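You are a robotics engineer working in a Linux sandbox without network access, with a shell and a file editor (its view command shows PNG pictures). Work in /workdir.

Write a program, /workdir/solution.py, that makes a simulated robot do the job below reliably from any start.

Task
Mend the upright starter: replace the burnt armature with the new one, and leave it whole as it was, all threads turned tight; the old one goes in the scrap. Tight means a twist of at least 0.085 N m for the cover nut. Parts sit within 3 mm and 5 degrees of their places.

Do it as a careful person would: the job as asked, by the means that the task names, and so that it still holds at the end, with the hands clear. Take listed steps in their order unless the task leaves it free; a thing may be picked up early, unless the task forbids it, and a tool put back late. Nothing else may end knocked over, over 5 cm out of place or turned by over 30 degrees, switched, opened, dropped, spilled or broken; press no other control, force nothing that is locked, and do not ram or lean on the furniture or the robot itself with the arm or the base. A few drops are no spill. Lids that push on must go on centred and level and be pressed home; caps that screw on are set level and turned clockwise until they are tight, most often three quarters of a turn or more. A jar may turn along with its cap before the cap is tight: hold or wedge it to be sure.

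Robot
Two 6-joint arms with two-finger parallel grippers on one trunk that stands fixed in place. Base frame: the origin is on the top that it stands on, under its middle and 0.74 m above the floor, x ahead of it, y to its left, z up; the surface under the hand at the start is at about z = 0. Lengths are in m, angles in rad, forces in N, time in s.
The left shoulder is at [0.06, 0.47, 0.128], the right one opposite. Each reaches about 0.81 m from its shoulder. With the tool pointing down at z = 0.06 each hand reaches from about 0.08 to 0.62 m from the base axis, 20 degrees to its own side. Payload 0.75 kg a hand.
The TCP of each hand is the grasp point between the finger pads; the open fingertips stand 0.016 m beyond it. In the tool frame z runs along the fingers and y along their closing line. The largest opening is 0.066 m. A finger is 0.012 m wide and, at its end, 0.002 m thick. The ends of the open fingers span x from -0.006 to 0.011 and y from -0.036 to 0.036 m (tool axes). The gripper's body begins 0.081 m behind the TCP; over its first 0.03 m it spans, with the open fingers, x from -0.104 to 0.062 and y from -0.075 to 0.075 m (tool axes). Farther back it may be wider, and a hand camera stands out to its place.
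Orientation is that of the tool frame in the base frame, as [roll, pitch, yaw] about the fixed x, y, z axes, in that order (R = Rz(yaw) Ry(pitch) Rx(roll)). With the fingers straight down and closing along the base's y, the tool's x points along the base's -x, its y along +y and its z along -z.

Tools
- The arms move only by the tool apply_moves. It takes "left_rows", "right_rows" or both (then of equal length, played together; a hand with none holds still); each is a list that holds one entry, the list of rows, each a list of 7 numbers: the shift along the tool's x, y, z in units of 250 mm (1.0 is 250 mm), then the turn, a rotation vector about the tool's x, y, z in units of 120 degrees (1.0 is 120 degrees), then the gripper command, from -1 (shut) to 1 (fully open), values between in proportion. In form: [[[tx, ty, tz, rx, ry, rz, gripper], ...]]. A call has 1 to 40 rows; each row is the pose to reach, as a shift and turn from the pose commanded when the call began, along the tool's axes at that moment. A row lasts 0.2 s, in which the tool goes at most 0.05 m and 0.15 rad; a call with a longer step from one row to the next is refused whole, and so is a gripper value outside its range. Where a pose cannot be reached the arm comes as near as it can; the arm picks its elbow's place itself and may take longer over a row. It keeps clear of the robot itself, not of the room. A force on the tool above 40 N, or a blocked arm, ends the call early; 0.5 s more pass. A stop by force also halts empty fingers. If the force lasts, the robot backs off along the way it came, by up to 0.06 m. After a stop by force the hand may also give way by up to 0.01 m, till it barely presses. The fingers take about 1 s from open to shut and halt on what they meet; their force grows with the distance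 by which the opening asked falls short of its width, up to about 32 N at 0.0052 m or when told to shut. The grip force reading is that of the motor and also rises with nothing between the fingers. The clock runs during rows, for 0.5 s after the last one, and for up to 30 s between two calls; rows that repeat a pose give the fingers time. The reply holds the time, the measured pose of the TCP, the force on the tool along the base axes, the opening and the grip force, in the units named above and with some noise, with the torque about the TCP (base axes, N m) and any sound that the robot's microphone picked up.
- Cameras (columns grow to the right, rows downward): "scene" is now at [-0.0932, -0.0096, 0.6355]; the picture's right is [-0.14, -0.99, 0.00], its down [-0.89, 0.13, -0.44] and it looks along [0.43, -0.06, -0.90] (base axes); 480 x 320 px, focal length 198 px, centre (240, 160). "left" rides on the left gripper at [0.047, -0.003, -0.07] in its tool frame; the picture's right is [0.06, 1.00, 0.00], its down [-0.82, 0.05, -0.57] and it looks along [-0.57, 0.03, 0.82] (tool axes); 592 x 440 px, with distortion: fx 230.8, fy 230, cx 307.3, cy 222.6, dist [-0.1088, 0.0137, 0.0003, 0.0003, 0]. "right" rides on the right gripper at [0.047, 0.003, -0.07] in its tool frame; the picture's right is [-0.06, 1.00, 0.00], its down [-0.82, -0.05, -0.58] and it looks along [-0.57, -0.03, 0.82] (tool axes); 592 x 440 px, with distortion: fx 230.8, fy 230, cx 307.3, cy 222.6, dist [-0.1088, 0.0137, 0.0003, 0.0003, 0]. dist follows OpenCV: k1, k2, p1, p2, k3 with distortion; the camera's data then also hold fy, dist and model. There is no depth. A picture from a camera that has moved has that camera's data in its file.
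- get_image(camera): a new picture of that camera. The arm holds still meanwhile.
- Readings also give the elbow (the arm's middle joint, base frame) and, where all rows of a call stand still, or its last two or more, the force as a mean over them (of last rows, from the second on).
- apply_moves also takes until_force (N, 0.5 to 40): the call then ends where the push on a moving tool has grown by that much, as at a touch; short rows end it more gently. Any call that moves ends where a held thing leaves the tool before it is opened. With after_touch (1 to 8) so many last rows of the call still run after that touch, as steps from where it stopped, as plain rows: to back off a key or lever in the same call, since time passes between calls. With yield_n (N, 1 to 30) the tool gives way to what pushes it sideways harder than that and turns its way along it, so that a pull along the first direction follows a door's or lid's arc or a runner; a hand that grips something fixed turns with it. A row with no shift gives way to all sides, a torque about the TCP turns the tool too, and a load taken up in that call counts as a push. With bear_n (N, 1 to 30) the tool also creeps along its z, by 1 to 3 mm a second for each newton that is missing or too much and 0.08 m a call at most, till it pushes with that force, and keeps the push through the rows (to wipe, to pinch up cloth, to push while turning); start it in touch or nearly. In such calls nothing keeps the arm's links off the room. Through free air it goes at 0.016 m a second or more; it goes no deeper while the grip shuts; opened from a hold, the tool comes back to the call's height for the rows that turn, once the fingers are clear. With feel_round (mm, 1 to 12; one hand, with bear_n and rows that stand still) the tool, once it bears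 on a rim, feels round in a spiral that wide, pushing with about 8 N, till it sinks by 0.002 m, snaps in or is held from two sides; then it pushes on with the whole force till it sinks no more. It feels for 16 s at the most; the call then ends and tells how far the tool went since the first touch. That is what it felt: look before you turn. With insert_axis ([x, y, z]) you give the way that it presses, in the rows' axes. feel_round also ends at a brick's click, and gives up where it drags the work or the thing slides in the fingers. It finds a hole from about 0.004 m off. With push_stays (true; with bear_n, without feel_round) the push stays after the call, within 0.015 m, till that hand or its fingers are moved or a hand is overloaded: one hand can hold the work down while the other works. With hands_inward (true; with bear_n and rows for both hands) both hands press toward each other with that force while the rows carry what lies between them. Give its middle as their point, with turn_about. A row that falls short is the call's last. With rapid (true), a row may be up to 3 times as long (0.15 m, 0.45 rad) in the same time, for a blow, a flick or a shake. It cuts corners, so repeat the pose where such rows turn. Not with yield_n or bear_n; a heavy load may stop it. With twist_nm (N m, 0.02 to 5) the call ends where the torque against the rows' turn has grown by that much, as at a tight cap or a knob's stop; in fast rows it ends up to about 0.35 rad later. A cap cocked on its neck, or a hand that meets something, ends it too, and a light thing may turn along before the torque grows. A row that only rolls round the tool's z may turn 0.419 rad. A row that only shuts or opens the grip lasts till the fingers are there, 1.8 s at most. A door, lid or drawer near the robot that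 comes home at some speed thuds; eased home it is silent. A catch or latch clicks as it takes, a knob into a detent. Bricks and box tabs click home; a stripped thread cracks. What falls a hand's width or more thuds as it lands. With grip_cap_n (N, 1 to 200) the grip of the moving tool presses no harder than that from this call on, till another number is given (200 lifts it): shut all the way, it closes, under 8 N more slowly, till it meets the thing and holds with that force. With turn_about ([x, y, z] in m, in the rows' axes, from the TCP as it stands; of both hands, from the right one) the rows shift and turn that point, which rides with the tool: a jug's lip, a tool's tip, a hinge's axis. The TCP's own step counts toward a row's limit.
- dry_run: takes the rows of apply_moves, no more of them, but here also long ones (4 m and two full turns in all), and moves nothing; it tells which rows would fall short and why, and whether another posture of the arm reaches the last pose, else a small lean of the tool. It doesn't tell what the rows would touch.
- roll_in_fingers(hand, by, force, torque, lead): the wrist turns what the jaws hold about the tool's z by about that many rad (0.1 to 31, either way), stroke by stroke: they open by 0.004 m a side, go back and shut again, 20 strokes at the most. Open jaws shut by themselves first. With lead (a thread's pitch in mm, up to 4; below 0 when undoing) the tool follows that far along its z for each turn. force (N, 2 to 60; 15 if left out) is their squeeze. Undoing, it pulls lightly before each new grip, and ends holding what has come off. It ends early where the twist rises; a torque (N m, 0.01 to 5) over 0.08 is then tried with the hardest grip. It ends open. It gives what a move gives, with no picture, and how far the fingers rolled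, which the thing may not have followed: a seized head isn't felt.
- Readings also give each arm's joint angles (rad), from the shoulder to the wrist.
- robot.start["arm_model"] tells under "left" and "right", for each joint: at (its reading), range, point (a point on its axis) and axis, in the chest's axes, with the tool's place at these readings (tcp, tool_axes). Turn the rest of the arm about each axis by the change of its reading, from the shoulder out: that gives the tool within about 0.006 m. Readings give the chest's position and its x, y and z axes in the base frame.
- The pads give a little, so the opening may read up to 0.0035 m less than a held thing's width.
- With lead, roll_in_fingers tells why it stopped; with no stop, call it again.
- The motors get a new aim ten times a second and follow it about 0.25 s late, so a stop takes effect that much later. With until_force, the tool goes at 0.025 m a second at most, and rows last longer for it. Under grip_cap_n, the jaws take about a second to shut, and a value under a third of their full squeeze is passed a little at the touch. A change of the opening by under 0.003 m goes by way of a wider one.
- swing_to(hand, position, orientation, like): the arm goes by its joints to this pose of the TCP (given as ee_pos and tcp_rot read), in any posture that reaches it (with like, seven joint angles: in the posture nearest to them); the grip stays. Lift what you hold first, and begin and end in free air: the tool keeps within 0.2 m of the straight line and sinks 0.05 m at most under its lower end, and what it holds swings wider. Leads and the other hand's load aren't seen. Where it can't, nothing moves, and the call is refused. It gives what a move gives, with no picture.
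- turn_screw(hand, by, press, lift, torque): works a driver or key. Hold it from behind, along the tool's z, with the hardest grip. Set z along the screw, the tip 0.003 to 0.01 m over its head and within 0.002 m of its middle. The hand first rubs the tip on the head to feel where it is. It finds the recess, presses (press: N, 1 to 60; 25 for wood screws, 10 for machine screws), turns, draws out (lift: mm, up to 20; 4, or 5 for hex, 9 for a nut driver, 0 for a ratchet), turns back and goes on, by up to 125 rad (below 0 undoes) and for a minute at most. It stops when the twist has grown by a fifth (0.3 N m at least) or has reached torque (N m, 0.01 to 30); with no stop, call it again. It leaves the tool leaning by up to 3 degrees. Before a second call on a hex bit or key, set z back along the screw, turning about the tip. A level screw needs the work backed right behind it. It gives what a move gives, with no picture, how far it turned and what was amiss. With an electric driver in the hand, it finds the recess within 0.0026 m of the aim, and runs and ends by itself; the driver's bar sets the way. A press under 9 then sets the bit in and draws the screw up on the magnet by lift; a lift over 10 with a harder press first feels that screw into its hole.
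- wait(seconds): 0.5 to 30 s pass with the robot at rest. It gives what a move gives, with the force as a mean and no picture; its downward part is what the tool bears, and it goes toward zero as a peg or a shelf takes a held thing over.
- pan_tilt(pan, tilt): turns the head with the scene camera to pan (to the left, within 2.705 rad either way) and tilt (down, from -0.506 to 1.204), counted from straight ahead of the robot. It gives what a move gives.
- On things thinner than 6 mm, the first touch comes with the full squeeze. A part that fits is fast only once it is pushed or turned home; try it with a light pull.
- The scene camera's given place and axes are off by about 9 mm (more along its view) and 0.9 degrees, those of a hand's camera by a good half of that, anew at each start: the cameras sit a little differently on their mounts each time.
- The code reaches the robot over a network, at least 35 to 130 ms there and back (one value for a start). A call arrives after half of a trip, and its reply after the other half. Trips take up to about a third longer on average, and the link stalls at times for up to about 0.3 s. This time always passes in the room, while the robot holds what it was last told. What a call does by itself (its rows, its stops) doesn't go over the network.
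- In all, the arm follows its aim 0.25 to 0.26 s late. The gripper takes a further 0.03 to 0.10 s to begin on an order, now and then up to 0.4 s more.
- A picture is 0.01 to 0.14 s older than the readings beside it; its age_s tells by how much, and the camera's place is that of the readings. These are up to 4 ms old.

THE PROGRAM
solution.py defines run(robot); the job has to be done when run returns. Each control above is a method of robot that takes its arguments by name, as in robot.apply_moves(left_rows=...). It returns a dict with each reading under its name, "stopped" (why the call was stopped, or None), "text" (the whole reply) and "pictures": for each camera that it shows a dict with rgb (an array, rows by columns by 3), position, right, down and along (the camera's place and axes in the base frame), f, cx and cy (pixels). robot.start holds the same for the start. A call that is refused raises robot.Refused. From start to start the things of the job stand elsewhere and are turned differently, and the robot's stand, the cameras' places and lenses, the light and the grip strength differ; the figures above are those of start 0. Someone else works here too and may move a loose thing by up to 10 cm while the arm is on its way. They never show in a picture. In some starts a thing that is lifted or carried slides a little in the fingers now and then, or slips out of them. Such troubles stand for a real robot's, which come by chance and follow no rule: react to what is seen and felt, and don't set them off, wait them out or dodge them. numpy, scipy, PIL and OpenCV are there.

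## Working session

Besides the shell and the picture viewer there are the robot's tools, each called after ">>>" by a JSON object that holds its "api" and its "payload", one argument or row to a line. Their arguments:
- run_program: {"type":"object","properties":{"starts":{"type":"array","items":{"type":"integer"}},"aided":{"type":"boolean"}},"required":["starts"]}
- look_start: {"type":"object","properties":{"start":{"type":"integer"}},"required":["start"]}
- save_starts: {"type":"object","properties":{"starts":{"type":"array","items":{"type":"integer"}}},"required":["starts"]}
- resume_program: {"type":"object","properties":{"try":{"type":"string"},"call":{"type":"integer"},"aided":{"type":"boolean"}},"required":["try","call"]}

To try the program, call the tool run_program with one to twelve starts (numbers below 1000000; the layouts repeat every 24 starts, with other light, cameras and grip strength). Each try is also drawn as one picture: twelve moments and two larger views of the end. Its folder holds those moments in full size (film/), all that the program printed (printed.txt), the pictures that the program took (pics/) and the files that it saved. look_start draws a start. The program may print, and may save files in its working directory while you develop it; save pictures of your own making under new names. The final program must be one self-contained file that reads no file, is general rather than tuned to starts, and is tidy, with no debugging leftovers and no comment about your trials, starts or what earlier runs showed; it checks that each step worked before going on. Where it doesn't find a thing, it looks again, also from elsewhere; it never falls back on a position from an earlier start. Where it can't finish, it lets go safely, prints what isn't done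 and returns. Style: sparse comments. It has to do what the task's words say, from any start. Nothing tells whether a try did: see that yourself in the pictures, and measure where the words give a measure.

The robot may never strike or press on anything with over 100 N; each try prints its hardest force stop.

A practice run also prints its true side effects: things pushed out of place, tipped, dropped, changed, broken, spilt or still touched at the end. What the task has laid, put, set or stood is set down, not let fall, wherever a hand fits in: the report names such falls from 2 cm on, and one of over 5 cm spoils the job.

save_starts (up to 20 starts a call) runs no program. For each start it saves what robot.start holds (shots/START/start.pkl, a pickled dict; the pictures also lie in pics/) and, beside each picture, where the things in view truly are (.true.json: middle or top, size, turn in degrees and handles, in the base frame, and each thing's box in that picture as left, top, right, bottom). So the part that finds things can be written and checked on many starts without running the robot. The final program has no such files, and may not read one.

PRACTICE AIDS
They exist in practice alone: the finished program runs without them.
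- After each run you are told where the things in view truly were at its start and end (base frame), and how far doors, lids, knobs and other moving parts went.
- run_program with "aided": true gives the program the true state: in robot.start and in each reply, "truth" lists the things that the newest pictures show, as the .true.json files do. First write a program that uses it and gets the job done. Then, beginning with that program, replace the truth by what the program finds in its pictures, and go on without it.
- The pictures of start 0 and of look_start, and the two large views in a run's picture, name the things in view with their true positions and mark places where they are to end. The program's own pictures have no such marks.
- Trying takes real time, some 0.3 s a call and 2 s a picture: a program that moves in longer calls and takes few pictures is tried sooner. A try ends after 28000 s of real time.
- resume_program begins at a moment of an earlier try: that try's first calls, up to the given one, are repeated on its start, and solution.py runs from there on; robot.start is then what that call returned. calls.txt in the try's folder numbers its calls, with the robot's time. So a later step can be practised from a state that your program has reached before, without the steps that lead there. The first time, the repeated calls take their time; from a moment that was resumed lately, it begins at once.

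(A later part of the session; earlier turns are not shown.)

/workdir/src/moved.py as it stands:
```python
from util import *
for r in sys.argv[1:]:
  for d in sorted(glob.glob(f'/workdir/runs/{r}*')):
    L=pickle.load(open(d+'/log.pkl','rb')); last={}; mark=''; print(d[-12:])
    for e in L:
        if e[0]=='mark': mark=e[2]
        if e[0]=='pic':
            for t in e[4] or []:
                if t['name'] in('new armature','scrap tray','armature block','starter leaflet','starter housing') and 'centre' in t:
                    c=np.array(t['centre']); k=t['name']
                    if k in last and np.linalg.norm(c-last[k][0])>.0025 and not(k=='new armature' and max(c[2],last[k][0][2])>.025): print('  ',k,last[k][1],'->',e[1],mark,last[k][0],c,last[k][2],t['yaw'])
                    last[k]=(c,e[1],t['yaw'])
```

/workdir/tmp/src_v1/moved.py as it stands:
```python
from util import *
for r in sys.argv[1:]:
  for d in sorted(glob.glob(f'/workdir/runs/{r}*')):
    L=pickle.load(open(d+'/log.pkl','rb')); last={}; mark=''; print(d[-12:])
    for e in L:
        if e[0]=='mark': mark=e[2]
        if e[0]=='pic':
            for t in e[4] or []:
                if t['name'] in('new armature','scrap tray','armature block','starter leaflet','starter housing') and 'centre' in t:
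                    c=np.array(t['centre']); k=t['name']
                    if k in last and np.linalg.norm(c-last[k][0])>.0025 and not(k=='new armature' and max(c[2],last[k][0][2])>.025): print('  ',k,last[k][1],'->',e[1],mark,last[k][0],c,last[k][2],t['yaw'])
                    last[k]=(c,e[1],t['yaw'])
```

>>> {"api": "run_program", "payload": {
  "starts": [0,2,14,5,9,15],
  "aided": true
}}

```text
start 0: the program ran to its end; ended at 1186 s after 560 calls; force stops 0; side effects: none; picture: runs/018_start0/film.png
truly, at the start (base frame, m): starter housing middle [0.208, 0.123, 0.079], turned -69.0 degrees; starter can middle [0.208, 0.123, 0.086], turned -69.0 degrees; new armature middle [0.35, 0.058, 0.018], turned 170.0 degrees; brush plate middle [0.208, 0.123, 0.118], turned -69.0 degrees; starter end cover middle [0.208, 0.123, 0.134], turned -69.0 degrees; cover nut middle [0.196, 0.155, 0.152], turned -69.0 degrees; cover nut middle [0.221, 0.09, 0.152], turned -69.0 degrees; scrap top [0.275, -0.336, 0.004], turned -81.0 degrees; armature block middle [0.193, -0.132, 0.02], turned -69.0 degrees; starter leaflet middle [0.48, 0.024, 0.133], turned -89.0 degrees; pressure plate middle [0.363, 0.435, 0.032], turned -80.0 degrees; steel plate middle [0.223, 0.435, 0.021], turned -94.0 degrees; scrap tray middle [0.275, -0.336, 0.018], turned -81.0 degrees; ribbed plate rest middle [0.293, 0.505, 0.01], turned -90.0 degrees
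truly, at the end (base frame, m): starter housing middle [0.209, 0.123, 0.079], turned -69.0 degrees; starter can middle [0.209, 0.123, 0.086], turned -69.0 degrees; brush plate middle [0.208, 0.124, 0.118], turned -69.0 degrees; starter end cover middle [0.208, 0.123, 0.134], turned -69.0 degrees; cover nut middle [0.196, 0.156, 0.152], turned 35.0 degrees; cover nut middle [0.221, 0.09, 0.152], turned 2.0 degrees; burnt armature middle [0.277, -0.333, 0.022], turned -3.0 degrees; scrap top [0.275, -0.336, 0.004], turned -81.0 degrees; pressure plate middle [0.363, 0.435, 0.032], turned -80.0 degrees; steel plate middle [0.223, 0.435, 0.021], turned -94.0 degrees; ribbed plate rest middle [0.293, 0.505, 0.01], turned -90.0 degrees; steel plate middle [0.363, 0.575, 0.021], turned -78.0 degrees; scrap tray middle [0.275, -0.336, 0.018], turned -81.0 degrees; steel plate middle [0.223, 0.575, 0.021], turned -83.0 degrees
DONE

start 2: the program ran to its end; ended at 1291 s after 626 calls; force stops 0; side effects: none; picture: runs/018_start2/film.png
truly, at the start (base frame, m): starter housing middle [0.313, 0.008, 0.079], turned -101.0 degrees; starter can middle [0.313, 0.008, 0.086], turned -101.0 degrees; new armature middle [0.144, -0.057, 0.018], turned 138.0 degrees; brush plate middle [0.313, 0.008, 0.118], turned -101.0 degrees; starter end cover middle [0.313, 0.008, 0.134], turned -101.0 degrees; cover nut middle [0.32, 0.042, 0.152], turned -101.0 degrees; cover nut middle [0.307, -0.027, 0.152], turned -101.0 degrees; scrap top [0.139, -0.241, 0.004], turned -79.0 degrees; armature block middle [0.331, -0.171, 0.02], turned -79.0 degrees; scrap tray middle [0.139, -0.241, 0.018], turned -79.0 degrees; starter leaflet middle [0.573, -0.004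, 0.133], turned -78.0 degrees; steel plate middle [0.273, 0.385, 0.021], turned -94.0 degrees; pressure plate middle [0.413, 0.385, 0.032], turned -80.0 degrees
truly, at the end (base frame, m): starter housing middle [0.313, 0.008, 0.079], turned -100.0 degrees; starter can middle [0.314, 0.008, 0.086], turned -101.0 degrees; brush plate middle [0.314, 0.008, 0.118], turned -101.0 degrees; starter end cover middle [0.314, 0.008, 0.134], turned -101.0 degrees; cover nut middle [0.32, 0.042, 0.152], turned 101.0 degrees; cover nut middle [0.307, -0.027, 0.152], turned -55.0 degrees; burnt armature middle [0.131, -0.226, 0.022], turned 11.0 degrees; scrap top [0.139, -0.241, 0.004], turned -79.0 degrees; steel plate middle [0.273, 0.385, 0.021], turned -94.0 degrees; pressure plate middle [0.413, 0.385, 0.032], turned -80.0 degrees; steel plate middle [0.273, 0.525, 0.021], turned -83.0 degrees; ribbed plate rest middle [0.343, 0.455, 0.01], turned -90.0 degrees; steel plate middle [0.413, 0.525, 0.021], turned -78.0 degrees; clutch basket middle [0.278, 0.71, 0.048], turned -90.0 degrees; armature block middle [0.331, -0.171, 0.02], turned -79.0 degrees
192 TROUBLE the fingers miss the brush plate
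DONE

start 14: the program ran to its end; ended at 1268 s after 643 calls; force stops 0; side effects: none; picture: runs/018_start14/film.png
truly, at the start (base frame, m): starter housing middle [0.227, 0.045, 0.079], turned -48.0 degrees; starter can middle [0.227, 0.045, 0.086], turned -48.0 degrees; new armature middle [0.389, -0.171, 0.018], turned 178.0 degrees; brush plate middle [0.227, 0.046, 0.118], turned -48.0 degrees; starter end cover middle [0.227, 0.046, 0.134], turned -48.0 degrees; cover nut middle [0.204, 0.072, 0.152], turned -48.0 degrees; cover nut middle [0.25, 0.019, 0.152], turned -48.0 degrees; scrap top [0.36, -0.378, 0.004], turned -115.0 degrees; armature block middle [0.248, -0.156, 0.02], turned -73.0 degrees; starter leaflet middle [0.573, 0.077, 0.133], turned -87.0 degrees; scrap tray middle [0.36, -0.378, 0.018], turned -115.0 degrees; steel plate middle [0.273, 0.385, 0.021], turned -94.0 degrees; pressure plate middle [0.413, 0.385, 0.032], turned -80.0 degrees
truly, at the end (base frame, m): starter housing middle [0.227, 0.045, 0.079], turned -48.0 degrees; starter can middle [0.228, 0.045, 0.086], turned -49.0 degrees; brush plate middle [0.228, 0.045, 0.118], turned -49.0 degrees; starter end cover middle [0.228, 0.045, 0.134], turned -48.0 degrees; cover nut middle [0.204, 0.072, 0.152], turned 117.0 degrees; cover nut middle [0.25, 0.019, 0.152], turned 117.0 degrees; burnt armature middle [0.364, -0.385, 0.022], turned 144.0 degrees; scrap top [0.36, -0.378, 0.004], turned -115.0 degrees; steel plate middle [0.273, 0.385, 0.021], turned -94.0 degrees; pressure plate middle [0.413, 0.385, 0.032], turned -80.0 degrees; steel plate middle [0.273, 0.525, 0.021], turned -83.0 degrees; ribbed plate rest middle [0.343, 0.455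, 0.01], turned -90.0 degrees; scrap tray middle [0.36, -0.378, 0.018], turned -115.0 degrees; steel plate middle [0.413, 0.525, 0.021], turned -78.0 degrees; clutch basket middle [0.278, 0.71, 0.048], turned -90.0 degrees
214 TROUBLE the fingers miss the brush plate
313 TROUBLE the fingers miss the brush plate
555 TROUBLE the left arm was stopped in row 11 (left hand): the held thing left the tool
DONE

start 5: the program ran to its end; ended at 1335 s after 665 calls; force stops 0; side effects: none; picture: runs/018_start5/film.png
truly, at the start (base frame, m): starter housing middle [0.2, 0.008, 0.079], turned -91.0 degrees; starter can middle [0.2, 0.008, 0.086], turned -91.0 degrees; new armature middle [0.07, -0.127, 0.018], turned 109.0 degrees; brush plate middle [0.2, 0.008, 0.118], turned -91.0 degrees; starter end cover middle [0.2, 0.008, 0.134], turned -91.0 degrees; scrap top [0.28, -0.367, 0.004], turned -66.0 degrees; steel plate middle [0.363, 0.475, 0.021], turned -78.0 degrees; pressure plate middle [0.363, 0.335, 0.032], turned -80.0 degrees; ribbed plate rest middle [0.293, 0.405, 0.01], turned -90.0 degrees; scrap tray middle [0.28, -0.367, 0.018], turned -66.0 degrees; steel plate middle [0.223, 0.475, 0.021], turned -83.0 degrees; clutch leaflet middle [0.579, 0.66, 0.133], turned -90.0 degrees; spring and bolt board middle [0.382, 0.66, 0.013], turned -90.0 degrees; steel plate middle [0.223, 0.335, 0.021], turned -94.0 degrees; clutch basket middle [0.228, 0.66, 0.048], turned -90.0 degrees; armature block middle [0.226, -0.16, 0.02], turned -95.0 degrees
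truly, at the end (base frame, m): starter housing middle [0.2, 0.008, 0.079], turned -91.0 degrees; starter can middle [0.201, 0.009, 0.086], turned -91.0 degrees; brush plate middle [0.201, 0.009, 0.118], turned -91.0 degrees; starter end cover middle [0.2, 0.008, 0.134], turned -91.0 degrees; cover nut middle [0.201, 0.043, 0.152], turned 136.0 degrees; cover nut middle [0.2, -0.027, 0.152], turned -174.0 degrees; burnt armature middle [0.285, -0.366, 0.022], turned -169.0 degrees; scrap top [0.28, -0.367, 0.004], turned -66.0 degrees; steel plate middle [0.363, 0.475, 0.021], turned -78.0 degrees; pressure plate middle [0.363, 0.335, 0.032], turned -80.0 degrees; steel plate middle [0.223, 0.475, 0.021], turned -83.0 degrees; ribbed plate rest middle [0.293, 0.405, 0.01], turned -90.0 degrees; scrap tray middle [0.28, -0.367, 0.018], turned -66.0 degrees; steel plate middle [0.223, 0.335, 0.021], turned -94.0 degrees; clutch basket middle [0.228, 0.66, 0.048], turned -90.0 degrees; spring and bolt board middle [0.382, 0.66, 0.013], turned -90.0 degrees
245 TROUBLE the new armature can't be put in place as it is held
DONE

start 9: the program ran to its end; ended at 1273 s after 633 calls; force stops 0; side effects: none; picture: runs/018_start9/film.png
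truly, at the start (base frame, m): starter housing middle [0.187, 0.029, 0.079], turned -61.0 degrees; starter can middle [0.187, 0.029, 0.086], turned -61.0 degrees; new armature middle [0.365, 0.074, 0.018], turned -66.0 degrees; brush plate middle [0.187, 0.029, 0.118], turned -61.0 degrees; starter end cover middle [0.187, 0.029, 0.134], turned -61.0 degrees; cover nut middle [0.17, 0.06, 0.152], turned -61.0 degrees; cover nut middle [0.205, -0.001, 0.152], turned -61.0 degrees; scrap top [0.244, -0.4, 0.004], turned -88.0 degrees; armature block middle [0.173, -0.174, 0.02], turned -80.0 degrees; scrap tray middle [0.244, -0.4, 0.018], turned -88.0 degrees; starter leaflet middle [0.579, -0.057, 0.133], turned -78.0 degrees; steel plate middle [0.273, 0.385, 0.021], turned -94.0 degrees; pressure plate middle [0.413, 0.385, 0.032], turned -80.0 degrees
truly, at the end (base frame, m): starter housing middle [0.188, 0.03, 0.079], turned -59.0 degrees; starter can middle [0.188, 0.031, 0.086], turned -60.0 degrees; brush plate middle [0.187, 0.031, 0.118], turned -60.0 degrees; starter end cover middle [0.187, 0.031, 0.134], turned -60.0 degrees; cover nut middle [0.17, 0.061, 0.152], turned 118.0 degrees; burnt armature middle [0.249, -0.402, 0.022], turned 170.0 degrees; scrap top [0.244, -0.401, 0.004], turned -88.0 degrees; steel plate middle [0.273, 0.385, 0.021], turned -94.0 degrees; pressure plate middle [0.413, 0.385, 0.032], turned -80.0 degrees; steel plate middle [0.273, 0.525, 0.021], turned -83.0 degrees; ribbed plate rest middle [0.343, 0.455, 0.01], turned -90.0 degrees; steel plate middle [0.413, 0.525, 0.021], turned -78.0 degrees; scrap tray middle [0.244, -0.401, 0.018], turned -88.0 degrees; clutch basket middle [0.278, 0.71, 0.048], turned -90.0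 degrees
DONE

start 15: the program ran to its end; ended at 1254 s after 627 calls; force stops 0; side effects: none; picture: runs/018_start15/film.png
truly, at the start (base frame, m): starter housing middle [0.322, 0.08, 0.079], turned -135.0 degrees; starter can middle [0.322, 0.08, 0.086], turned -135.0 degrees; new armature middle [0.111, 0.075, 0.018], turned -127.0 degrees; brush plate middle [0.323, 0.08, 0.118], turned -135.0 degrees; starter end cover middle [0.323, 0.08, 0.134], turned -135.0 degrees; cover nut middle [0.347, 0.105, 0.152], turned -135.0 degrees; cover nut middle [0.298, 0.055, 0.152], turned -135.0 degrees; scrap top [0.19, -0.332, 0.004], turned -69.0 degrees; starter leaflet middle [0.569, 0.05, 0.133], turned -91.0 degrees; scrap tray middle [0.19, -0.332, 0.018], turned -69.0 degrees; armature block middle [0.217, -0.106, 0.02], turned -87.0 degrees; pressure plate middle [0.363, 0.435, 0.032], turned -80.0 degrees; steel plate middle [0.223, 0.435, 0.021], turned -94.0 degrees
truly, at the end (base frame, m): starter housing middle [0.323, 0.08, 0.079], turned -135.0 degrees; starter can middle [0.323, 0.079, 0.086], turned -135.0 degrees; brush plate middle [0.323, 0.08, 0.118], turned -135.0 degrees; starter end cover middle [0.323, 0.08, 0.134], turned -135.0 degrees; cover nut middle [0.298, 0.055, 0.152], turned -48.0 degrees; burnt armature middle [0.191, -0.325, 0.022], turned -148.0 degrees; scrap top [0.19, -0.331, 0.004], turned -69.0 degrees; pressure plate middle [0.363, 0.435, 0.032], turned -80.0 degrees; steel plate middle [0.223, 0.435, 0.021], turned -94.0 degrees; ribbed plate rest middle [0.293, 0.505, 0.01], turned -90.0 degrees; steel plate middle [0.363, 0.575, 0.021], turned -78.0 degrees; steel plate middle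 [0.223, 0.575, 0.021], turned -83.0 degrees; scrap tray middle [0.19, -0.331, 0.018], turned -69.0 degrees
DONE
```

```bash
cd /workdir; ls runs | tail -7; for s in 2 14; do echo "== $s"; grep -n -B14 -A10 "miss the brush" runs/018_start$s/out.txt | cut -c1-170; done
```

```text
017_start0
018_start0
018_start14
018_start15
018_start2
018_start5
018_start9
== 2
58-168 round end cover l z 136.4 err [0.2 0.2 -0.6] [0.2 0. 0.] F [0.9, -0.5, -0.8] Tz 0.01 op 0.0657
59-169 pinched l z 136.3 F [4.7, -9.6, 3.4] Tz 0.0 op 0.0512
60-170 lifted l z 164.1 err [-0.7 1.4 -0.9] [0.4 0.3 0.] F [-6.1, 10.3, -6.7] Tz 0.03 op 0.0512
61-171 held end cover 0.54 m 0 [-0.2 0.04 -0.78] [-0.17 0.02 0.04]
62-171 held end cover 0.54 m 0 [-0.19 0.04 -0.79] [-0.16 0.03 0.03]
63-173 held end cover 0.54 m 0 [-0.07 -0.02 0.11] [-0. -0.1 0.03]
64-173 held end cover 0.54 m 0 [-0.06 -0.01 0.1] [-0.01 -0.1 0.03]
65-175 lower l z 1.2 err [-0.2 1.4 -1.1] [0.3 0. 0.] F [-0.5, -0.7, 1.3] Tz 0.0 op 0.0512
66-176 lower l z 0.9 err [0.3 -0.5 1.4] [-0.1 -0.1 -0.] F [-1.2, 7.4, 2.5] Tz 0.17 op 0.0512
67-180 spot end cover 0.66 m 0 [-0.3 0.1 -0.39] [-0.1 0.05 0.01] 0.79
68-180 MARK set_aside 1 t 396.9
69-182 learn 0.60 m 1 [0.03 0.17 0.34] [-0.07 -0.03 0.07]
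70-191 round brush plate l z 133.1 err [-0.2 0.6 -1.2] [0.1 0. 0.2] F [1.2, -2.2, -1.7] Tz 0.02 op 0.0561
71-192 pinched l z 133.8 F [0.6, -1.3, -0.1] Tz 0.03 op 0.0508
72:192 TROUBLE the fingers miss the brush plate
73-197 learn 0.48 m 5 [0.11 0.65 -0.65] [-0.06 0.04 -0.04]
74-206 round brush plate l z 134.8 err [-0.6 1.2 0.5] [0.3 0.2 -0.] F [-3.8, 8.4, -4.0] Tz 0.06 op 0.0558
75-207 pinched l z 135.0 F [0.7, -0.8, 0.4] Tz 0.05 op 0.0413
76-208 lifted l z 167.5 err [0.9 0.3 -0.5] [0.1 -0.2 0.1] F [-0.3, -0.3, -1.6] Tz -0.02 op 0.0413
77-209 held brush plate 0.58 m 1 [-1.78 0.02 1.32] [-0.14 -0.32 -0.01]
78-211 held brush plate 0.51 m 0 [0.01 0.01 -0.44] [0.21 0.8 -0.05]
79-211 held brush plate 0.51 m 0 [0.01 0.01 -0.44] [0.23 0.81 -0.05]
80-213 lower l z 7.5 err [-0. 0.2 0.] [-0.1 -0.1 0.] F [0.7, -0.5, 2.5] Tz 0.05 op 0.0413
81-214 lower l z 4.2 err [0.3 -0.2 -0.5] [-0.1 -0.1 0.] F [1.9, -0.9, 2.4] Tz 0.0 op 0.0413
82-215 lower l z 4.1 err [0.4 -0.2 2.3] [-0.1 -0.1 0.] F [1.4, -1.8, 8.1] Tz 0.03 op 0.0413
== 14
64-198 pinched l z 136.7 F [1.6, -4.3, 0.1] Tz -0.04 op 0.0511
65-199 lifted l z 164.3 err [-0. 0.9 -0.7] [0.2 0.1 -0.] F [1.6, -3.2, 1.0] Tz 0.04 op 0.0511
66-200 held end cover 0.54 m 0 [-0.74 0.12 -0.54] [-0.13 -0. 0.18]
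67-200 held end cover 0.54 m 0 [-0.75 0.12 -0.54] [-0.14 -0.01 0.19]
68-202 held end cover 0.49 m 0 [0.01 -0.05 -0.03] [0.08 0.01 -0.02]
69-202 held end cover 0.49 m 0 [0.01 -0.04 -0.03] [0.06 0.02 -0.01]
70-204 lower l z 4.2 err [0.7 -0.5 -0.4] [-0.1 -0.1 -0.] F [-0.7, 0.3, 1.8] Tz 0.06 op 0.0511
71-205 lower l z 1.8 err [1.1 -0.4 0.] [-0.1 -0.2 0.] F [0.2, 0.4, 1.7] Tz 0.05 op 0.0511
72-206 lower l z 1.2 err [1.1 -0.4 2.2] [-0.1 -0.2 0.] F [1.1, 0.1, 6.7] Tz -0.01 op 0.0511
73-210 spot end cover 0.54 m 0 [-0.38 -0.38 0.21] [-0.16 -0.1 0.09] 0.89
74-210 MARK set_aside 1 t 438.7
75-212 learn 0.57 m 3 [-0.07 0.02 -0.16] [-0.14 -0.13 0.04]
76-213 round brush plate l z 133.4 err [0.5 -0.3 -0.9] [0. 0. -0.1] F [1.2, -3.1, -0.6] Tz -0.01 op 0.056
77-214 pinched l z 133.5 F [2.5, -3.8, -0.6] Tz 0.0 op 0.0507
78:214 TROUBLE the fingers miss the brush plate
79-219 learn 0.51 m 3 [0.53 -0.18 -0.23] [0.1 -0.04 0.03]
80-227 round brush plate l z 134.4 err [0.1 0.4 0.1] [0. -0.1 -0.] F [-0.1, 1.3, -0.6] Tz -0.03 op 0.0557
81-228 pinched l z 134.4 F [0.0, 2.0, 0.1] Tz -0.08 op 0.0414
82-229 lifted l z 170.4 err [-0.8 -0.5 2.4] [-0.5 -0. 0.] F [-1.4, 1.2, -0.3] Tz 0.04 op 0.0414
83-230 held brush plate 0.51 m 1 [-1.53 0.04 0.48] [0.13 -0.4 0.03]
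84-230 held brush plate 0.51 m 0 [-1.53 0.04 0.48] [0.13 -0.37 0.03]
85-232 held brush plate 0.48 m 0 [-0.16 -0.03 0.09] [0.29 0.05 -0.02]
86-232 held brush plate 0.48 m 0 [-0.15 -0.03 0.1] [0.27 -0. -0.01]
87-234 lower l z 9.6 err [0.5 -0.9 0.5] [-0.1 -0. -0.] F [1.2, -0.7, 2.9] Tz 0.02 op 0.0414
88-235 lower l z 7.5 err [0.6 -0.9 1.2] [-0.1 -0.1 0.] F [1.2, -0.4, 3.6] Tz -0.09 op 0.0414
--
132-297 lower r z 47.3 err [0.4 0.8 0.6] [0.2 -0.1 -0.] F [-4.1, -10.3, -5.4] Tz -0.15 op 0.0209
133-298 lower r z 43.0 err [0.6 0.9 0.7] [0.3 -0.1 0.2] F [-3.3, -7.1, -2.9] Tz -0.1 op 0.0209
134-299 lower r z 39.8 err [1. 1.2 1.9] [0.3 -0.1 -0.2] F [2.4, 2.6, 1.0] Tz 0.14 op 0.0209
135-300 lower r z 35.8 err [0.7 1.1 2.4] [0.4 -0.1 -0.2] F [0.6, 1.7, 1.1] Tz -0.02 op 0.0209
136-301 lower r z 29.9 err [0.6 1. 0.8] [0.3 -0. -0.1] F [0.7, 0.1, 0.4] Tz -0.09 op 0.0209
137-302 lower r z 29.8 err [0.6 1.4 5.1] [0.5 -0.1 -0.] F [1.7, 1.3, 5.8] Tz -0.02 op 0.0209
138-303 held new armature 0.66 m 0 [-2.72 -0.34 -0.73] [0.15 -1.58 0.08]
139-303 short 0.00 m 0 [1.41 -0.02 1.49] [-0.93 -0.55 -0.05]
140-307 learn 0.71 m 5 [0.75 0.57 -0.49] [-0.04 0. 0.18]
141-307 seated new armature 0.59 m 2 [0.45 -0.56 2.12] [-0.44 -0.25 0.]
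142-307 MARK install 1 t 628.8
143-310 spot brush plate 0.50 m 0 [0.27 0.7 0.13] [-0.13 -0.09 0.02] 0.81
144-312 round brush plate l z 24.3 err [-0.3 0.2 -0.2] [-0.1 0.2 0.] F [1.3, -0.8, -1.1] Tz 0.0 op 0.0555
145-313 pinched l z 24.9 F [1.7, -1.7, 0.0] Tz -0.01 op 0.0469
146:313 TROUBLE the fingers miss the brush plate
147-318 spot brush plate 0.53 m 0 [-1.38 -2.69 -0.17] [-0.01 -0.05 0.89] 0.78
148-320 round brush plate l z 24.8 err [0.4 -0.2 0.6] [0.2 -0.1 0.1] F [2.8, -3.2, -1.4] Tz 0.03 op 0.0559
149-321 pinched l z 24.8 F [0.9, -2.0, 0.8] Tz 0.04 op 0.0414
150-322 lifted l z 38.8 err [-0.5 0.1 -0.1] [0.1 0.2 -0.] F [2.1, -1.1, -1.3] Tz -0.01 op 0.0414
151-323 held brush plate 0.48 m 0 [0.48 0.01 0.37] [0.06 0.23 0.18]
152-323 held brush plate 0.48 m 0 [0.48 0.01 0.39] [0.02 0.19 0.18]
153-325 held brush plate 0.53 m 0 [0.03 -0.04 0.15] [0.18 -0.36 0.04]
154-325 held brush plate 0.53 m 0 [0.03 -0.04 0.15] [0.13 -0.32 0.01]
155-325 learn 0.66 m 1 [-0.06 0.01 -0.28] [-0. -0.04 -0.05]
156-327 held brush plate 0.54 m 0 [0. 0.05 0.06] [0.13 0.07 -0.12]
```

View /workdir/runs/018_start14/film.png

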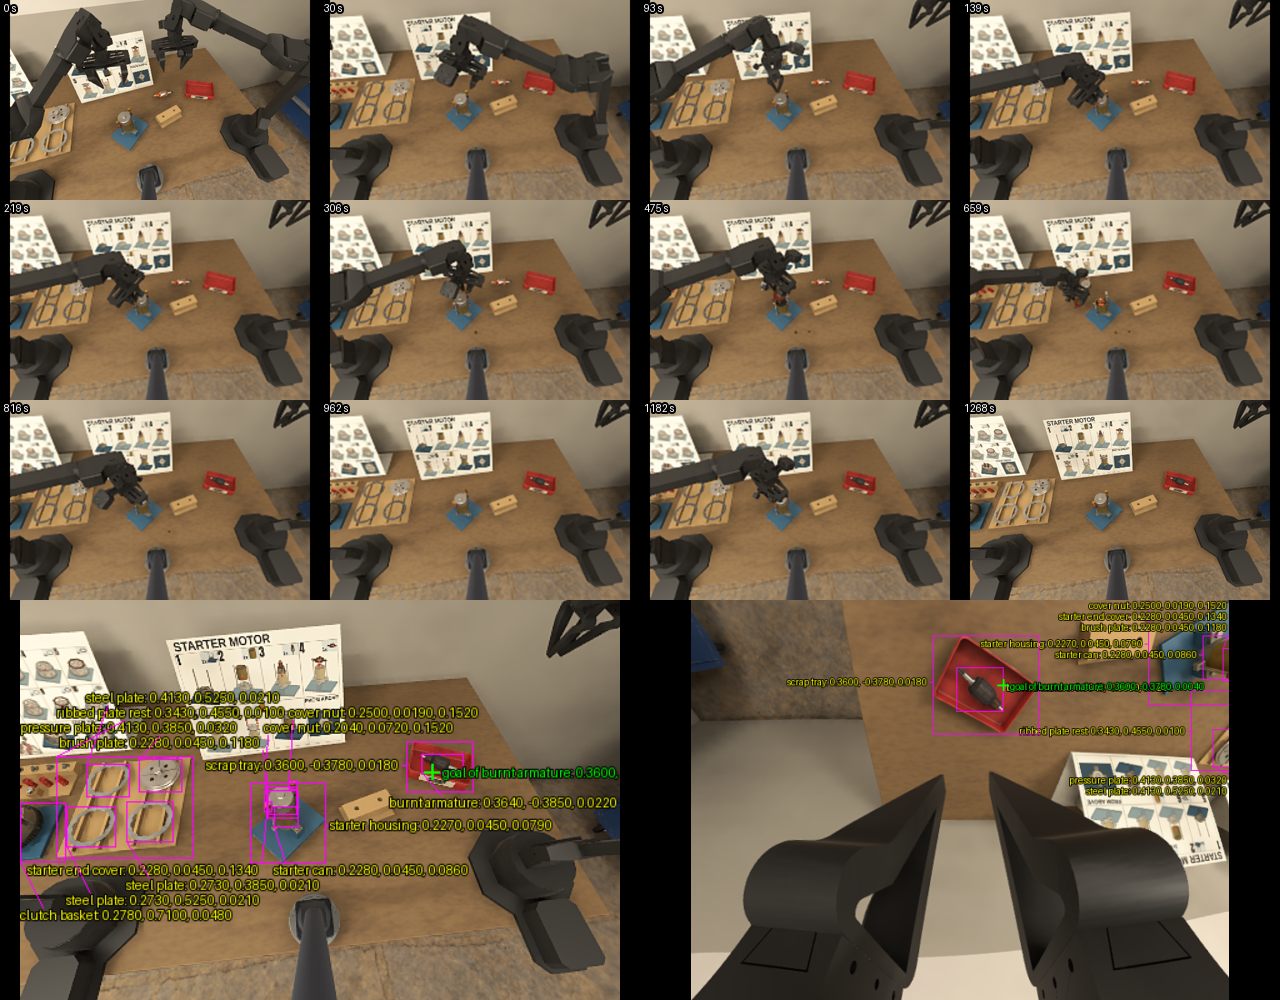

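```bash
cd /workdir; ls -ld --time-style=full-iso runs/018*/*.txt runs/018*/solution.py | cut -c30-; echo; grep -n -B22 -A25 "held thing left" runs/018_start14/out.txt | cut -c1-170 | head -70
```

```text
5 1970-01-01 00:00:00.000000000 +0000 runs/018_start0/calls.txt
1 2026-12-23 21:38:18.819740075 +0000 runs/018_start0/out.txt
5 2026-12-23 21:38:10.951537910 +0000 runs/018_start0/printed.txt
5 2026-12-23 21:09:12.337463394 +0000 runs/018_start0/solution.py
2 1970-01-01 00:00:00.000000000 +0000 runs/018_start14/calls.txt
2 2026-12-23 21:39:51.501587733 +0000 runs/018_start14/out.txt
4 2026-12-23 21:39:43.547533752 +0000 runs/018_start14/printed.txt
5 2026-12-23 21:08:51.047556278 +0000 runs/018_start14/solution.py
9 1970-01-01 00:00:00.000000000 +0000 runs/018_start15/calls.txt
0 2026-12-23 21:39:23.502486898 +0000 runs/018_start15/out.txt
5 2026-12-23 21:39:15.899534993 +0000 runs/018_start15/printed.txt
5 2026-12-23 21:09:13.539552105 +0000 runs/018_start15/solution.py
0 1970-01-01 00:00:00.000000000 +0000 runs/018_start2/calls.txt
3 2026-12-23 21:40:13.728249177 +0000 runs/018_start2/out.txt
0 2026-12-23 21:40:05.387532771 +0000 runs/018_start2/printed.txt
5 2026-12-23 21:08:51.132506211 +0000 runs/018_start2/solution.py
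3 1970-01-01 00:00:00.000000000 +0000 runs/018_start5/calls.txt
2 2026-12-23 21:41:11.961384084 +0000 runs/018_start5/out.txt
0 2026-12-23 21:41:04.311530125 +0000 runs/018_start5/printed.txt
5 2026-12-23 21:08:51.286766117 +0000 runs/018_start5/solution.py
2 1970-01-01 00:00:00.000000000 +0000 runs/018_start9/calls.txt
4 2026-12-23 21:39:26.522360056 +0000 runs/018_start9/out.txt
5 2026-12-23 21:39:19.063534851 +0000 runs/018_start9/printed.txt
5 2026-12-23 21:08:50.753878244 +0000 runs/018_start9/solution.py

248-475 lower r z 149.3 err [-0.7 0.6 7.2] [0.8 -0.3 0.1] F [2.3, 7.6, 14.1] Tz 0.07 op 0.0116
249-476 held cover nut 0.77 m 0 [-0.78 -0.05 0.91] [-0.06 -0.4 0.04]
250-476 short 0.00 m 0 [-1.27 0.84 -1.64] [0.79 0.15 -0.26]
251-480 learn 0.61 m 1 [0.01 0.16 -0.08] [0.04 0.1 -0.05]
252-480 seated cover nut 0.70 m 0 [-0.32 0.4 -0.31] [0.27 0.2 -0.]
253-484 learn 0.60 m 1 [-0.2 0.12 0.19] [0.07 -0.03 0.06]
254-488 round cover nut l z 168.9 err [0.2 -0.6 -0.6] [-0.1 -0.1 -0.] F [3.7, -6.7, 1.9] Tz -0.02 op 0.022
255-503 turned 247 l z 169.1 F [4.3, -9.0, 4.0] Tz 0.13 op 0.0101
256-507 turned 299 l z 168.7 F [-0.4, -2.3, -0.9] Tz 0.12 op 0.0101
257-512 turned 299 l z 167.9 F [-0.4, 0.4, -0.2] Tz 0.11 op 0.0101
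258-516 turned 299 l z 167.8 F [-1.4, 0.9, -0.4] Tz 0.14 op 0.0103
259-523 turned 299 l z 165.9 F [0.5, -1.7, 0.0] Tz 0.15 op 0.0101
260-527 turned 298 l z 166.1 F [-1.3, 4.6, 0.7] Tz 0.1 op 0.0101
261-532 turned 300 l z 165.4 F [-0.1, 0.4, -0.5] Tz 0.14 op 0.0103
262-536 turned 72 l z 165.8 F [-1.2, 1.1, 0.2] Tz 0.12 op 0.0101
263-540 learn 0.51 m 1 [-0.03 0.02 0.33] [-0.03 0.04 -0.05]
264-540 seated cover nut 0.69 m 0 [0.33 0.16 -0.94] [-0.26 -0.38 -0.]
265-540 MARK tighten 4 t 1086.0
266-542 learn 0.66 m 1 [-0.03 0.31 0.] [-0.01 0.03 -0.04]
267-545 round cover nut l z 165.1 err [0.1 -0.4 0.3] [-0.1 -0.2 -0.] F [1.7, -3.5, 0.4] Tz 0.0 op 0.022
268-550 STOPPED stopped in row 26 (left hand): the torque grew by the amount asked; the commanded pose is now the measured one
269-551 turned 232 l z 165.1 F [-0.8, 2.4, -0.2] Tz -0.03 op 0.0087
270:554 STOPPED stopped in row 11 (left hand): the held thing left the tool; the commanded pose is now the measured one
271:555 TROUBLE the left arm was stopped in row 11 (left hand): the held thing left the tool
272-561 learn 0.62 m 1 [0.01 0.51 0.18] [-0.05 0.05 -0.08]
273-565 round cover nut l z 163.5 err [-0.1 0. -1.] [0.1 0.1 0.] F [-0.7, 0.9, -1.8] Tz 0.02 op 0.022
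274-579 STOPPED stopped in row 3 (left hand): the torque grew by the amount asked; the commanded pose is now the measured one
275-580 turned 6 l z 165.0 F [-0.5, 1.5, -0.3] Tz 0.02 op 0.0101
276-583 STOPPED stopped in row 5 (left hand): the torque grew by the amount asked; the commanded pose is now the measured one
277-584 turned 5 l z 165.0 F [-0.5, 1.0, -0.5] Tz 0.01 op 0.0103
278-588 learn 0.51 m 0 [-0.12 -0.12 0.04] [0.01 -0.05 0.03]
279-588 seated cover nut 0.68 m 0 [0.06 0.03 -0.37] [-0.14 -0.77 0.]
280-588 MARK tighten 3 t 1176.2
281-590 learn 0.58 m 0 [0.01 0.1 0.15] [0.02 -0.03 -0.02]
282-592 round cover nut l z 165.0 err [-0.3 -0.6 0.2] [-0.1 0.1 -0.1] F [-0.4, -0.2, -1.0] Tz 0.03 op 0.0222
283-604 STOPPED stopped in row 14 (left hand): the torque grew by the amount asked; the commanded pose is now the measured one
284-605 turned 59 l z 165.2 F [1.8, -1.2, -0.4] Tz 0.02 op 0.0103
285-608 STOPPED stopped in row 22 (left hand): the torque grew by the amount asked; the commanded pose is now the measured one
286-609 turned 34 l z 165.5 F [0.1, -0.7, 0.1] Tz 0.07 op 0.0106
287-613 learn 0.56 m 2 [0.63 -0.46 0.02] [0.06 -0.03 0.08]
288-613 seated cover nut 0.66 m 1 [0.21 -0.25 -0.67] [-0.89 -0.94 0.]
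289-613 MARK tighten 4 t 1221.6
290-615 learn 0.61 m 2 [-0.46 0.33 -0.18] [-0.02 0.03 -0.14]
291-617 round cover nut l z 164.1 err [0. 0.2 -0.4] [-0.1 -0. 0.] F [-1.8, 3.0, -2.3] Tz 0.11 op 0.0217
292-630 STOPPED stopped in row 3 (left hand): the torque grew by the amount asked; the commanded pose is now the measured one
293-631 turned 7 l z 164.8 F [1.0, -0.2, 0.0] Tz -0.02 op 0.0101
294-634 STOPPED stopped in row 20 (left hand): the torque grew by the amount asked; the commanded pose is now the measured one
295-635 turned 31 l z 164.7 F [0.0, -0.1, 0.0] Tz 0.0 op 0.0106
296-639 learn 0.47 m 1 [-0.15 0.01 0.04] [0.02 -0.08 -0.]
```

```bash
cd /workdir; grep -n -B14 -A26 "can't be put" runs/018_start5/out.txt | cut -c1-170; cd src; python moved.py 018; grep -h "seated" ../runs/018*/out.txt | cut -c1-100
```

```text
91-221 spot scrap tray 0.98 m 0 [0.32 -0.25 -0.12] [0.05 0.02 -0.04] 1.00
92-223 lower r z 31.5 err [1.5 0.8 2.1] [0.4 -0.6 -0.1] F [1.3, 1.6, 4.8] Tz -0.04 op 0.0207
93-224 lower r z 29.0 err [1.7 1.5 2.6] [0.5 -0.6 -0.] F [0.1, 0.5, 3.8] Tz -0.01 op 0.0207
94-225 lower r z 26.5 err [1.2 1.8 2.8] [0.4 -0.5 0.] F [-1.9, 0.1, 3.8] Tz -0.1 op 0.0207
95-226 lower r z 23.7 err [2. 2.3 2.9] [0.5 -0.7 0.1] F [-0.9, 1.3, 7.6] Tz -0.06 op 0.0207
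96-227 lower r z 21.7 err [2.4 3.4 4.1] [0.7 -0.8 -0.1] F [-0.3, 2.7, 10.4] Tz -0.13 op 0.0207
97-228 lower r z 20.2 err [2.8 3.7 5.4] [0.8 -1. 0.2] F [0.0, 2.3, 10.2] Tz 0.04 op 0.0207
98-232 spot burnt armature 0.54 m 1 [1.04 -4.35 -0.11] [0.35 0.08 -0.56] 0.74
99-232 MARK install 5 t 514.5
100-236 spot new armature 0.64 m 1 [0.5 -1.2 -2.12] [0.08 -0.21 1.04] 0.64
101-240 round new armature r z 28.2 err [-0. 0.3 -0.2] [-0.1 0.1 0.] F [0.6, 0.9, 0.1] Tz 0.07 op 0.0287
102-241 pinched r z 28.3 F [0.0, -0.6, 0.1] Tz -0.03 op 0.0218
103-244 lifted r z 14.2 err [-1.7 -0.8 -1.2] [-0.3 0. 0.2] F [0.0, 2.4, -4.6] Tz -0.03 op 0.0213
104-245 held new armature 0.72 m 11 [-10.88 0.33 -8.99] [-0.2 -6.67 0.24]
105:245 TROUBLE the new armature can't be put in place as it is held
106-250 held new armature 0.69 m 0 [-0.14 -0.13 -0.63] [0.03 -0.24 0.06]
107-252 lower r z 24.0 err [0.8 0.4 0.5] [0.1 -0.1 -0.] F [0.7, -0.4, 6.9] Tz -0.02 op 0.0209
108-253 lower r z 21.7 err [1.2 0.7 1.1] [0.2 -0.2 -0.] F [1.2, 0.5, 5.9] Tz 0.02 op 0.0209
109-254 lower r z 19.9 err [1.2 0.6 2.2] [0.2 -0.2 -0.1] F [0.6, -1.7, 12.5] Tz -0.05 op 0.0209
110-255 lower r z 16.1 err [2.3 1.2 1.5] [0.6 -0.6 0.3] F [1.2, -0.6, 10.4] Tz -0.07 op 0.0207
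111-256 lower r z 14.0 err [2.5 1.4 2.3] [0.4 -0.5 0.1] F [2.1, -1.6, 13.6] Tz 0.02 op 0.0209
112-257 lower r z 14.1 err [2.7 1.7 5.] [0.6 -0.4 0.5] F [-1.2, -5.8, 22.5] Tz 0.02 op 0.0209
113-261 spot new armature 0.63 m 2 [-3.45 1.41 1.36] [-0.19 -0.35 0.71] 0.64
114-263 spot new armature 0.59 m 0 [0.23 -0.21 -0.07] [-0.1 -0.19 0.03] 0.61
115-264 round new armature r z 29.4 err [0.3 0.1 0.8] [0.3 -0. -0.2] F [-1.1, -2.1, 0.6] Tz -0.01 op 0.0289
116-265 pinched r z 29.3 F [-2.3, -1.1, -0.1] Tz -0.06 op 0.0213
117-268 lifted r z 15.7 err [0.2 0.6 0.9] [0.2 0. -0.3] F [2.2, 3.3, -2.3] Tz 0.02 op 0.0209
118-269 held new armature 0.63 m 1 [-1.97 -0.18 0.44] [0.12 -1.11 0.18]
119-273 held new armature 0.59 m 0 [-1.75 -0.66 -1.33] [0.28 -1.18 0.24]
120-273 learn 0.78 m 3 [-0.13 0.9 0.35] [-0.28 -0.04 -0.09]
121-275 held new armature 0.59 m 0 [-0.18 0.03 -0.14] [-0.02 -0.09 -0.02]
122-275 learn 0.78 m 1 [0.05 0.19 -0.12] [-0.1 -0.01 0.01]
123-283 aimed r z 117.3 err [-0.2 0.1 0.3] [0.2 0.1 0.2] F [0.4, 1.3, -2.2] Tz 0.09 op 0.0209
124-284 lower r z 116.6 err [0.2 0.1 3.7] [0.1 -0. -0.] F [1.3, 4.5, 0.4] Tz -0.04 op 0.0209
125-285 lower r z 109.8 err [0.6 0.3 1.3] [0.2 -0.2 -0.1] F [1.0, 3.4, 0.8] Tz -0.07 op 0.0209
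126-286 lower r z 105.2 err [-0. 0.5 1.1] [0.3 0. -0.1] F [-0.8, 0.5, -1.4] Tz -0.07 op 0.0209
127-287 lower r z 102.3 err [0.2 0.3 2.5] [0.3 -0. -0.1] F [-0.4, 2.5, 1.7] Tz -0.04 op 0.0209
128-288 lower r z 99.2 err [0.4 0.1 3.9] [0.3 -0.1 -0.2] F [1.2, 1.7, 1.3] Tz -0.04 op 0.0209
129-289 lower r z 94.9 err [1.2 0.6 4.] [0.5 -0.3 -0.2] F [0.4, 0.3, 1.5] Tz -0.16 op 0.0209
130-290 lower r z 89.8 err [0.4 0.3 3.2] [0.5 -0.2 -0.] F [0.1, 1.2, 1.2] Tz -0.04 op 0.0209
131-291 lower r z 86.0 err [0.3 0.4 3.8] [0.5 -0.2 0.1] F [-0.6, 0.7, 1.5] Tz -0.06 op 0.0209
s/018_start0
/018_start14
/018_start15
s/018_start2
   new armature 243 -> 247 install 5 [ 0.144 -0.057  0.018] [ 0.06  -0.109  0.018] 138.0 -77.0
s/018_start5
s/018_start9
254 seated new armature 0.71 m 0 [0.12 -0.22 1.06] [-0.08 -0.1 0.]
286 seated brush plate 0.68 m 0 [-0.14 0.34 -0.01] [0.23 -0.31 -0.05]
309 seated end cover 0.61 m 0 [-0.12 0.23 0.07] [0.41 0.1 -0.07]
336 seated cover nut 0.79 m 1 [0.17 -0.65 -0.58] [-0.12 0.09 -0.]
387 seated cover nut 0.78 m 0 [0.27 -0.26 -0.56] [0.12 -0.01 -0.]
412 seated cover nut 0.65 m 1 [0.13 -0.48 0.51] [-1.33 0.11 -0.]
459 seated cover nut 0.73 m 0 [0.23 -0.15 -0.28] [-0.04 -0.38 0.]
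482 seated cover nut 0.67 m 0 [0.23 -0.33 0.25] [-0.69 -0.13 -0.]
532 seated cover nut 0.73 m 1 [0.55 -0.06 -0.23] [0.3 -0.55 0.]
556 seated cover nut 0.80 m 1 [0.63 -0.18 -0.2] [0.06 -0.58 0.]
307 seated new armature 0.59 m 2 [0.45 -0.56 2.12] [-0.44 -0.25 0.]
349 seated brush plate 0.62 m 0 [0.06 0.06 -0.18] [-0.1 -0.3 -0.14]
377 seated end cover 0.55 m 0 [0.25 -0.37 -0.09] [-0.08 -0.28 0.1]
406 seated cover nut 0.64 m 2 [0.81 0.01 -2.36] [0.34 -0.15 -0.]
450 seated cover nut 0.82 m 1 [0.36 0.31 -1.06] [-0.12 -0.68 0.]
480 seated cover nut 0.70 m 0 [-0.32 0.4 -0.31] [0.27 0.2 -0.]
540 seated cover nut 0.69 m 0 [0.33 0.16 -0.94] [-0.26 -0.38 -0.]
588 seated cover nut 0.68 m 0 [0.06 0.03 -0.37] [-0.14 -0.77 0.]
613 seated cover nut 0.66 m 1 [0.21 -0.25 -0.67] [-0.89 -0.94 0.]
639 seated cover nut 0.71 m 1 [0.33 0.08 -1.03] [0.45 -0.67 -0.]
293 seated new armature 0.57 m 1 [-0.33 -0.17 1.56] [-0.05 0.14 0.]
325 seated brush plate 0.59 m 0 [-0.08 0.33 -0.14] [-0.08 -0.12 0.07]
356 seated end cover 0.70 m 0 [0.27 0.3 0.09] [0.21 -0.26 -0.04]
385 seated cover nut 0.75 m 1 [0.3 -0.52 -0.23] [-0.21 -1.16 -0.]
441 seated cover nut 0.69 m 0 [0.04 0.01 -0.61] [0.25 -0.28 -0.]
470 seated cover nut 0.74 m 0 [0.11 0.26 -0.3] [0.95 -0.26 -0.]
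518 seated cover nut 0.79 m 0 [-0.2 -0.26 -0.19] [0.11 0.24 0.]
561 seated cover nut 0.85 m 0 [-0.25 -0.24 -0.1] [-0.83 0.33 -0.]
603 seated cover nut 0.75 m 0 [-0.25 0.06 -0.26] [0.19 -0.47 -0.]
623 seated cover nut 0.81 m 0 [-0.38 0.23 -0.38] [0.03 0.35 0.]
296 seated new armature 0.69 m 0 [0.13 0.24 0.47] [0.13 -0.17 -0.]
347 seated brush plate 0.62 m 0 [-0.07 -0.03 -0.04] [-0.06 -0.21 0.05]
379 seated end cover 0.57 m 0 [0.18 -0.13 -0.11] [0.02 -0.25 -0.09]
408 seated cover nut 0.73 m 1 [0.4 0.44 -1.04] [-0.17 -0.75 -0.]
461 seated cover nut 0.74 m 0 [0.21 0.15 -0.44] [0.47 -0.93 0.]
485 seated cover nut 0.81 m 0 [-0.08 0.15 -0.56] [0.99 -0.04 -0.]
545 seated cover nut 0.80 m 0 [-0.11 0.1 -0.18] [0.38 0.41 -0.]
563 seated cover nut 0.73 m 0 [0.27 0.07 -0.71] [0.1 -0.29 -0.]
588 seated cover nut 0.71 m 0 [0.2 -0.31 -1.11] [-0.09 -0.08 -0.]
621 seated cover nut 0.79 m 1 [-0.52 0.19 -0.45] [0.19 0.75 -0.]
310 seated new armature 0.65 m 0 [0.09 -0.49 0.34] [-0.13 0. 0.]
372 seated brush plate 0.67 m 0 [0.07 0.19 0.04] [-0.02 -0.37 0.02]
410 seated end cover 0.58 m 0 [-0.14 -0.19 -0.1] [0.13 -0.18 0.07]
452 seated cover nut 0.73 m 0 [-0.08 -0.39 -0.03] [0.07 0.46 -0.]
508 seated cover nut 0.83 m 1 [-0.38 -0.29 -0.95] [-0.52 0.4 -0.]
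534 seated cover nut 0.63 m 1 [0.42 -0.5 -0.78] [-0.69 -0.93 0.]
591 seated cover nut 0.75 m 0 [0.27 -0.02 -0.89] [0.02 -0.03 0.]
607 seated cover nut 0.79 m 0 [0.3 -0.09 -0.32] [0.41 -0.3 0.]
630 seated cover nut 0.80 m 1 [-0.04 0.39 -0.87] [1.24 0.51 0.]
661 seated cover nut 0.69 m 1 [0.63 0.05 -0.76] [0.65 -0.77 -0.]
294 seated new armature 0.65 m 1 [-0.03 0.32 1.54] [0.26 -0.03 -0.]
331 seated brush plate 0.67 m 0 [0.03 0.38 -0.31] [-0.01 -0.21 -0.2]
362 seated end cover 0.64 m 0 [-0.03 0.41 0.12] [0.33 0.03 -0.01]
404 seated cover nut 0.66 m 1 [0.59 -0.1 -0.82] [0.87 -0.37 -0.]
463 seated cover nut 0.82 m 0 [0.24 -0.17 -0.37] [0.51 0.04 -0.]
491 seated cover nut 0.62 m 1 [0.26 -0.66 -0.43] [-0.6 -0.44 0.]
542 seated cover nut 0.82 m 0 [0.17 -0.08 0.18] [0.59 -0.57 -0.]
573 seated cover nut 0.81 m 0 [-0.01 -0.25 -0.35] [-0.04 0.54 0.]
601 seated cover nut 0.76 m 0 [0.52 -0.12 -0.09] [-0.04 -0.26 -0.]
629 seated cover nut 0.85 m 0 [0.24 -0.03 0.43] [-0.06 -0.5 -0.]
```

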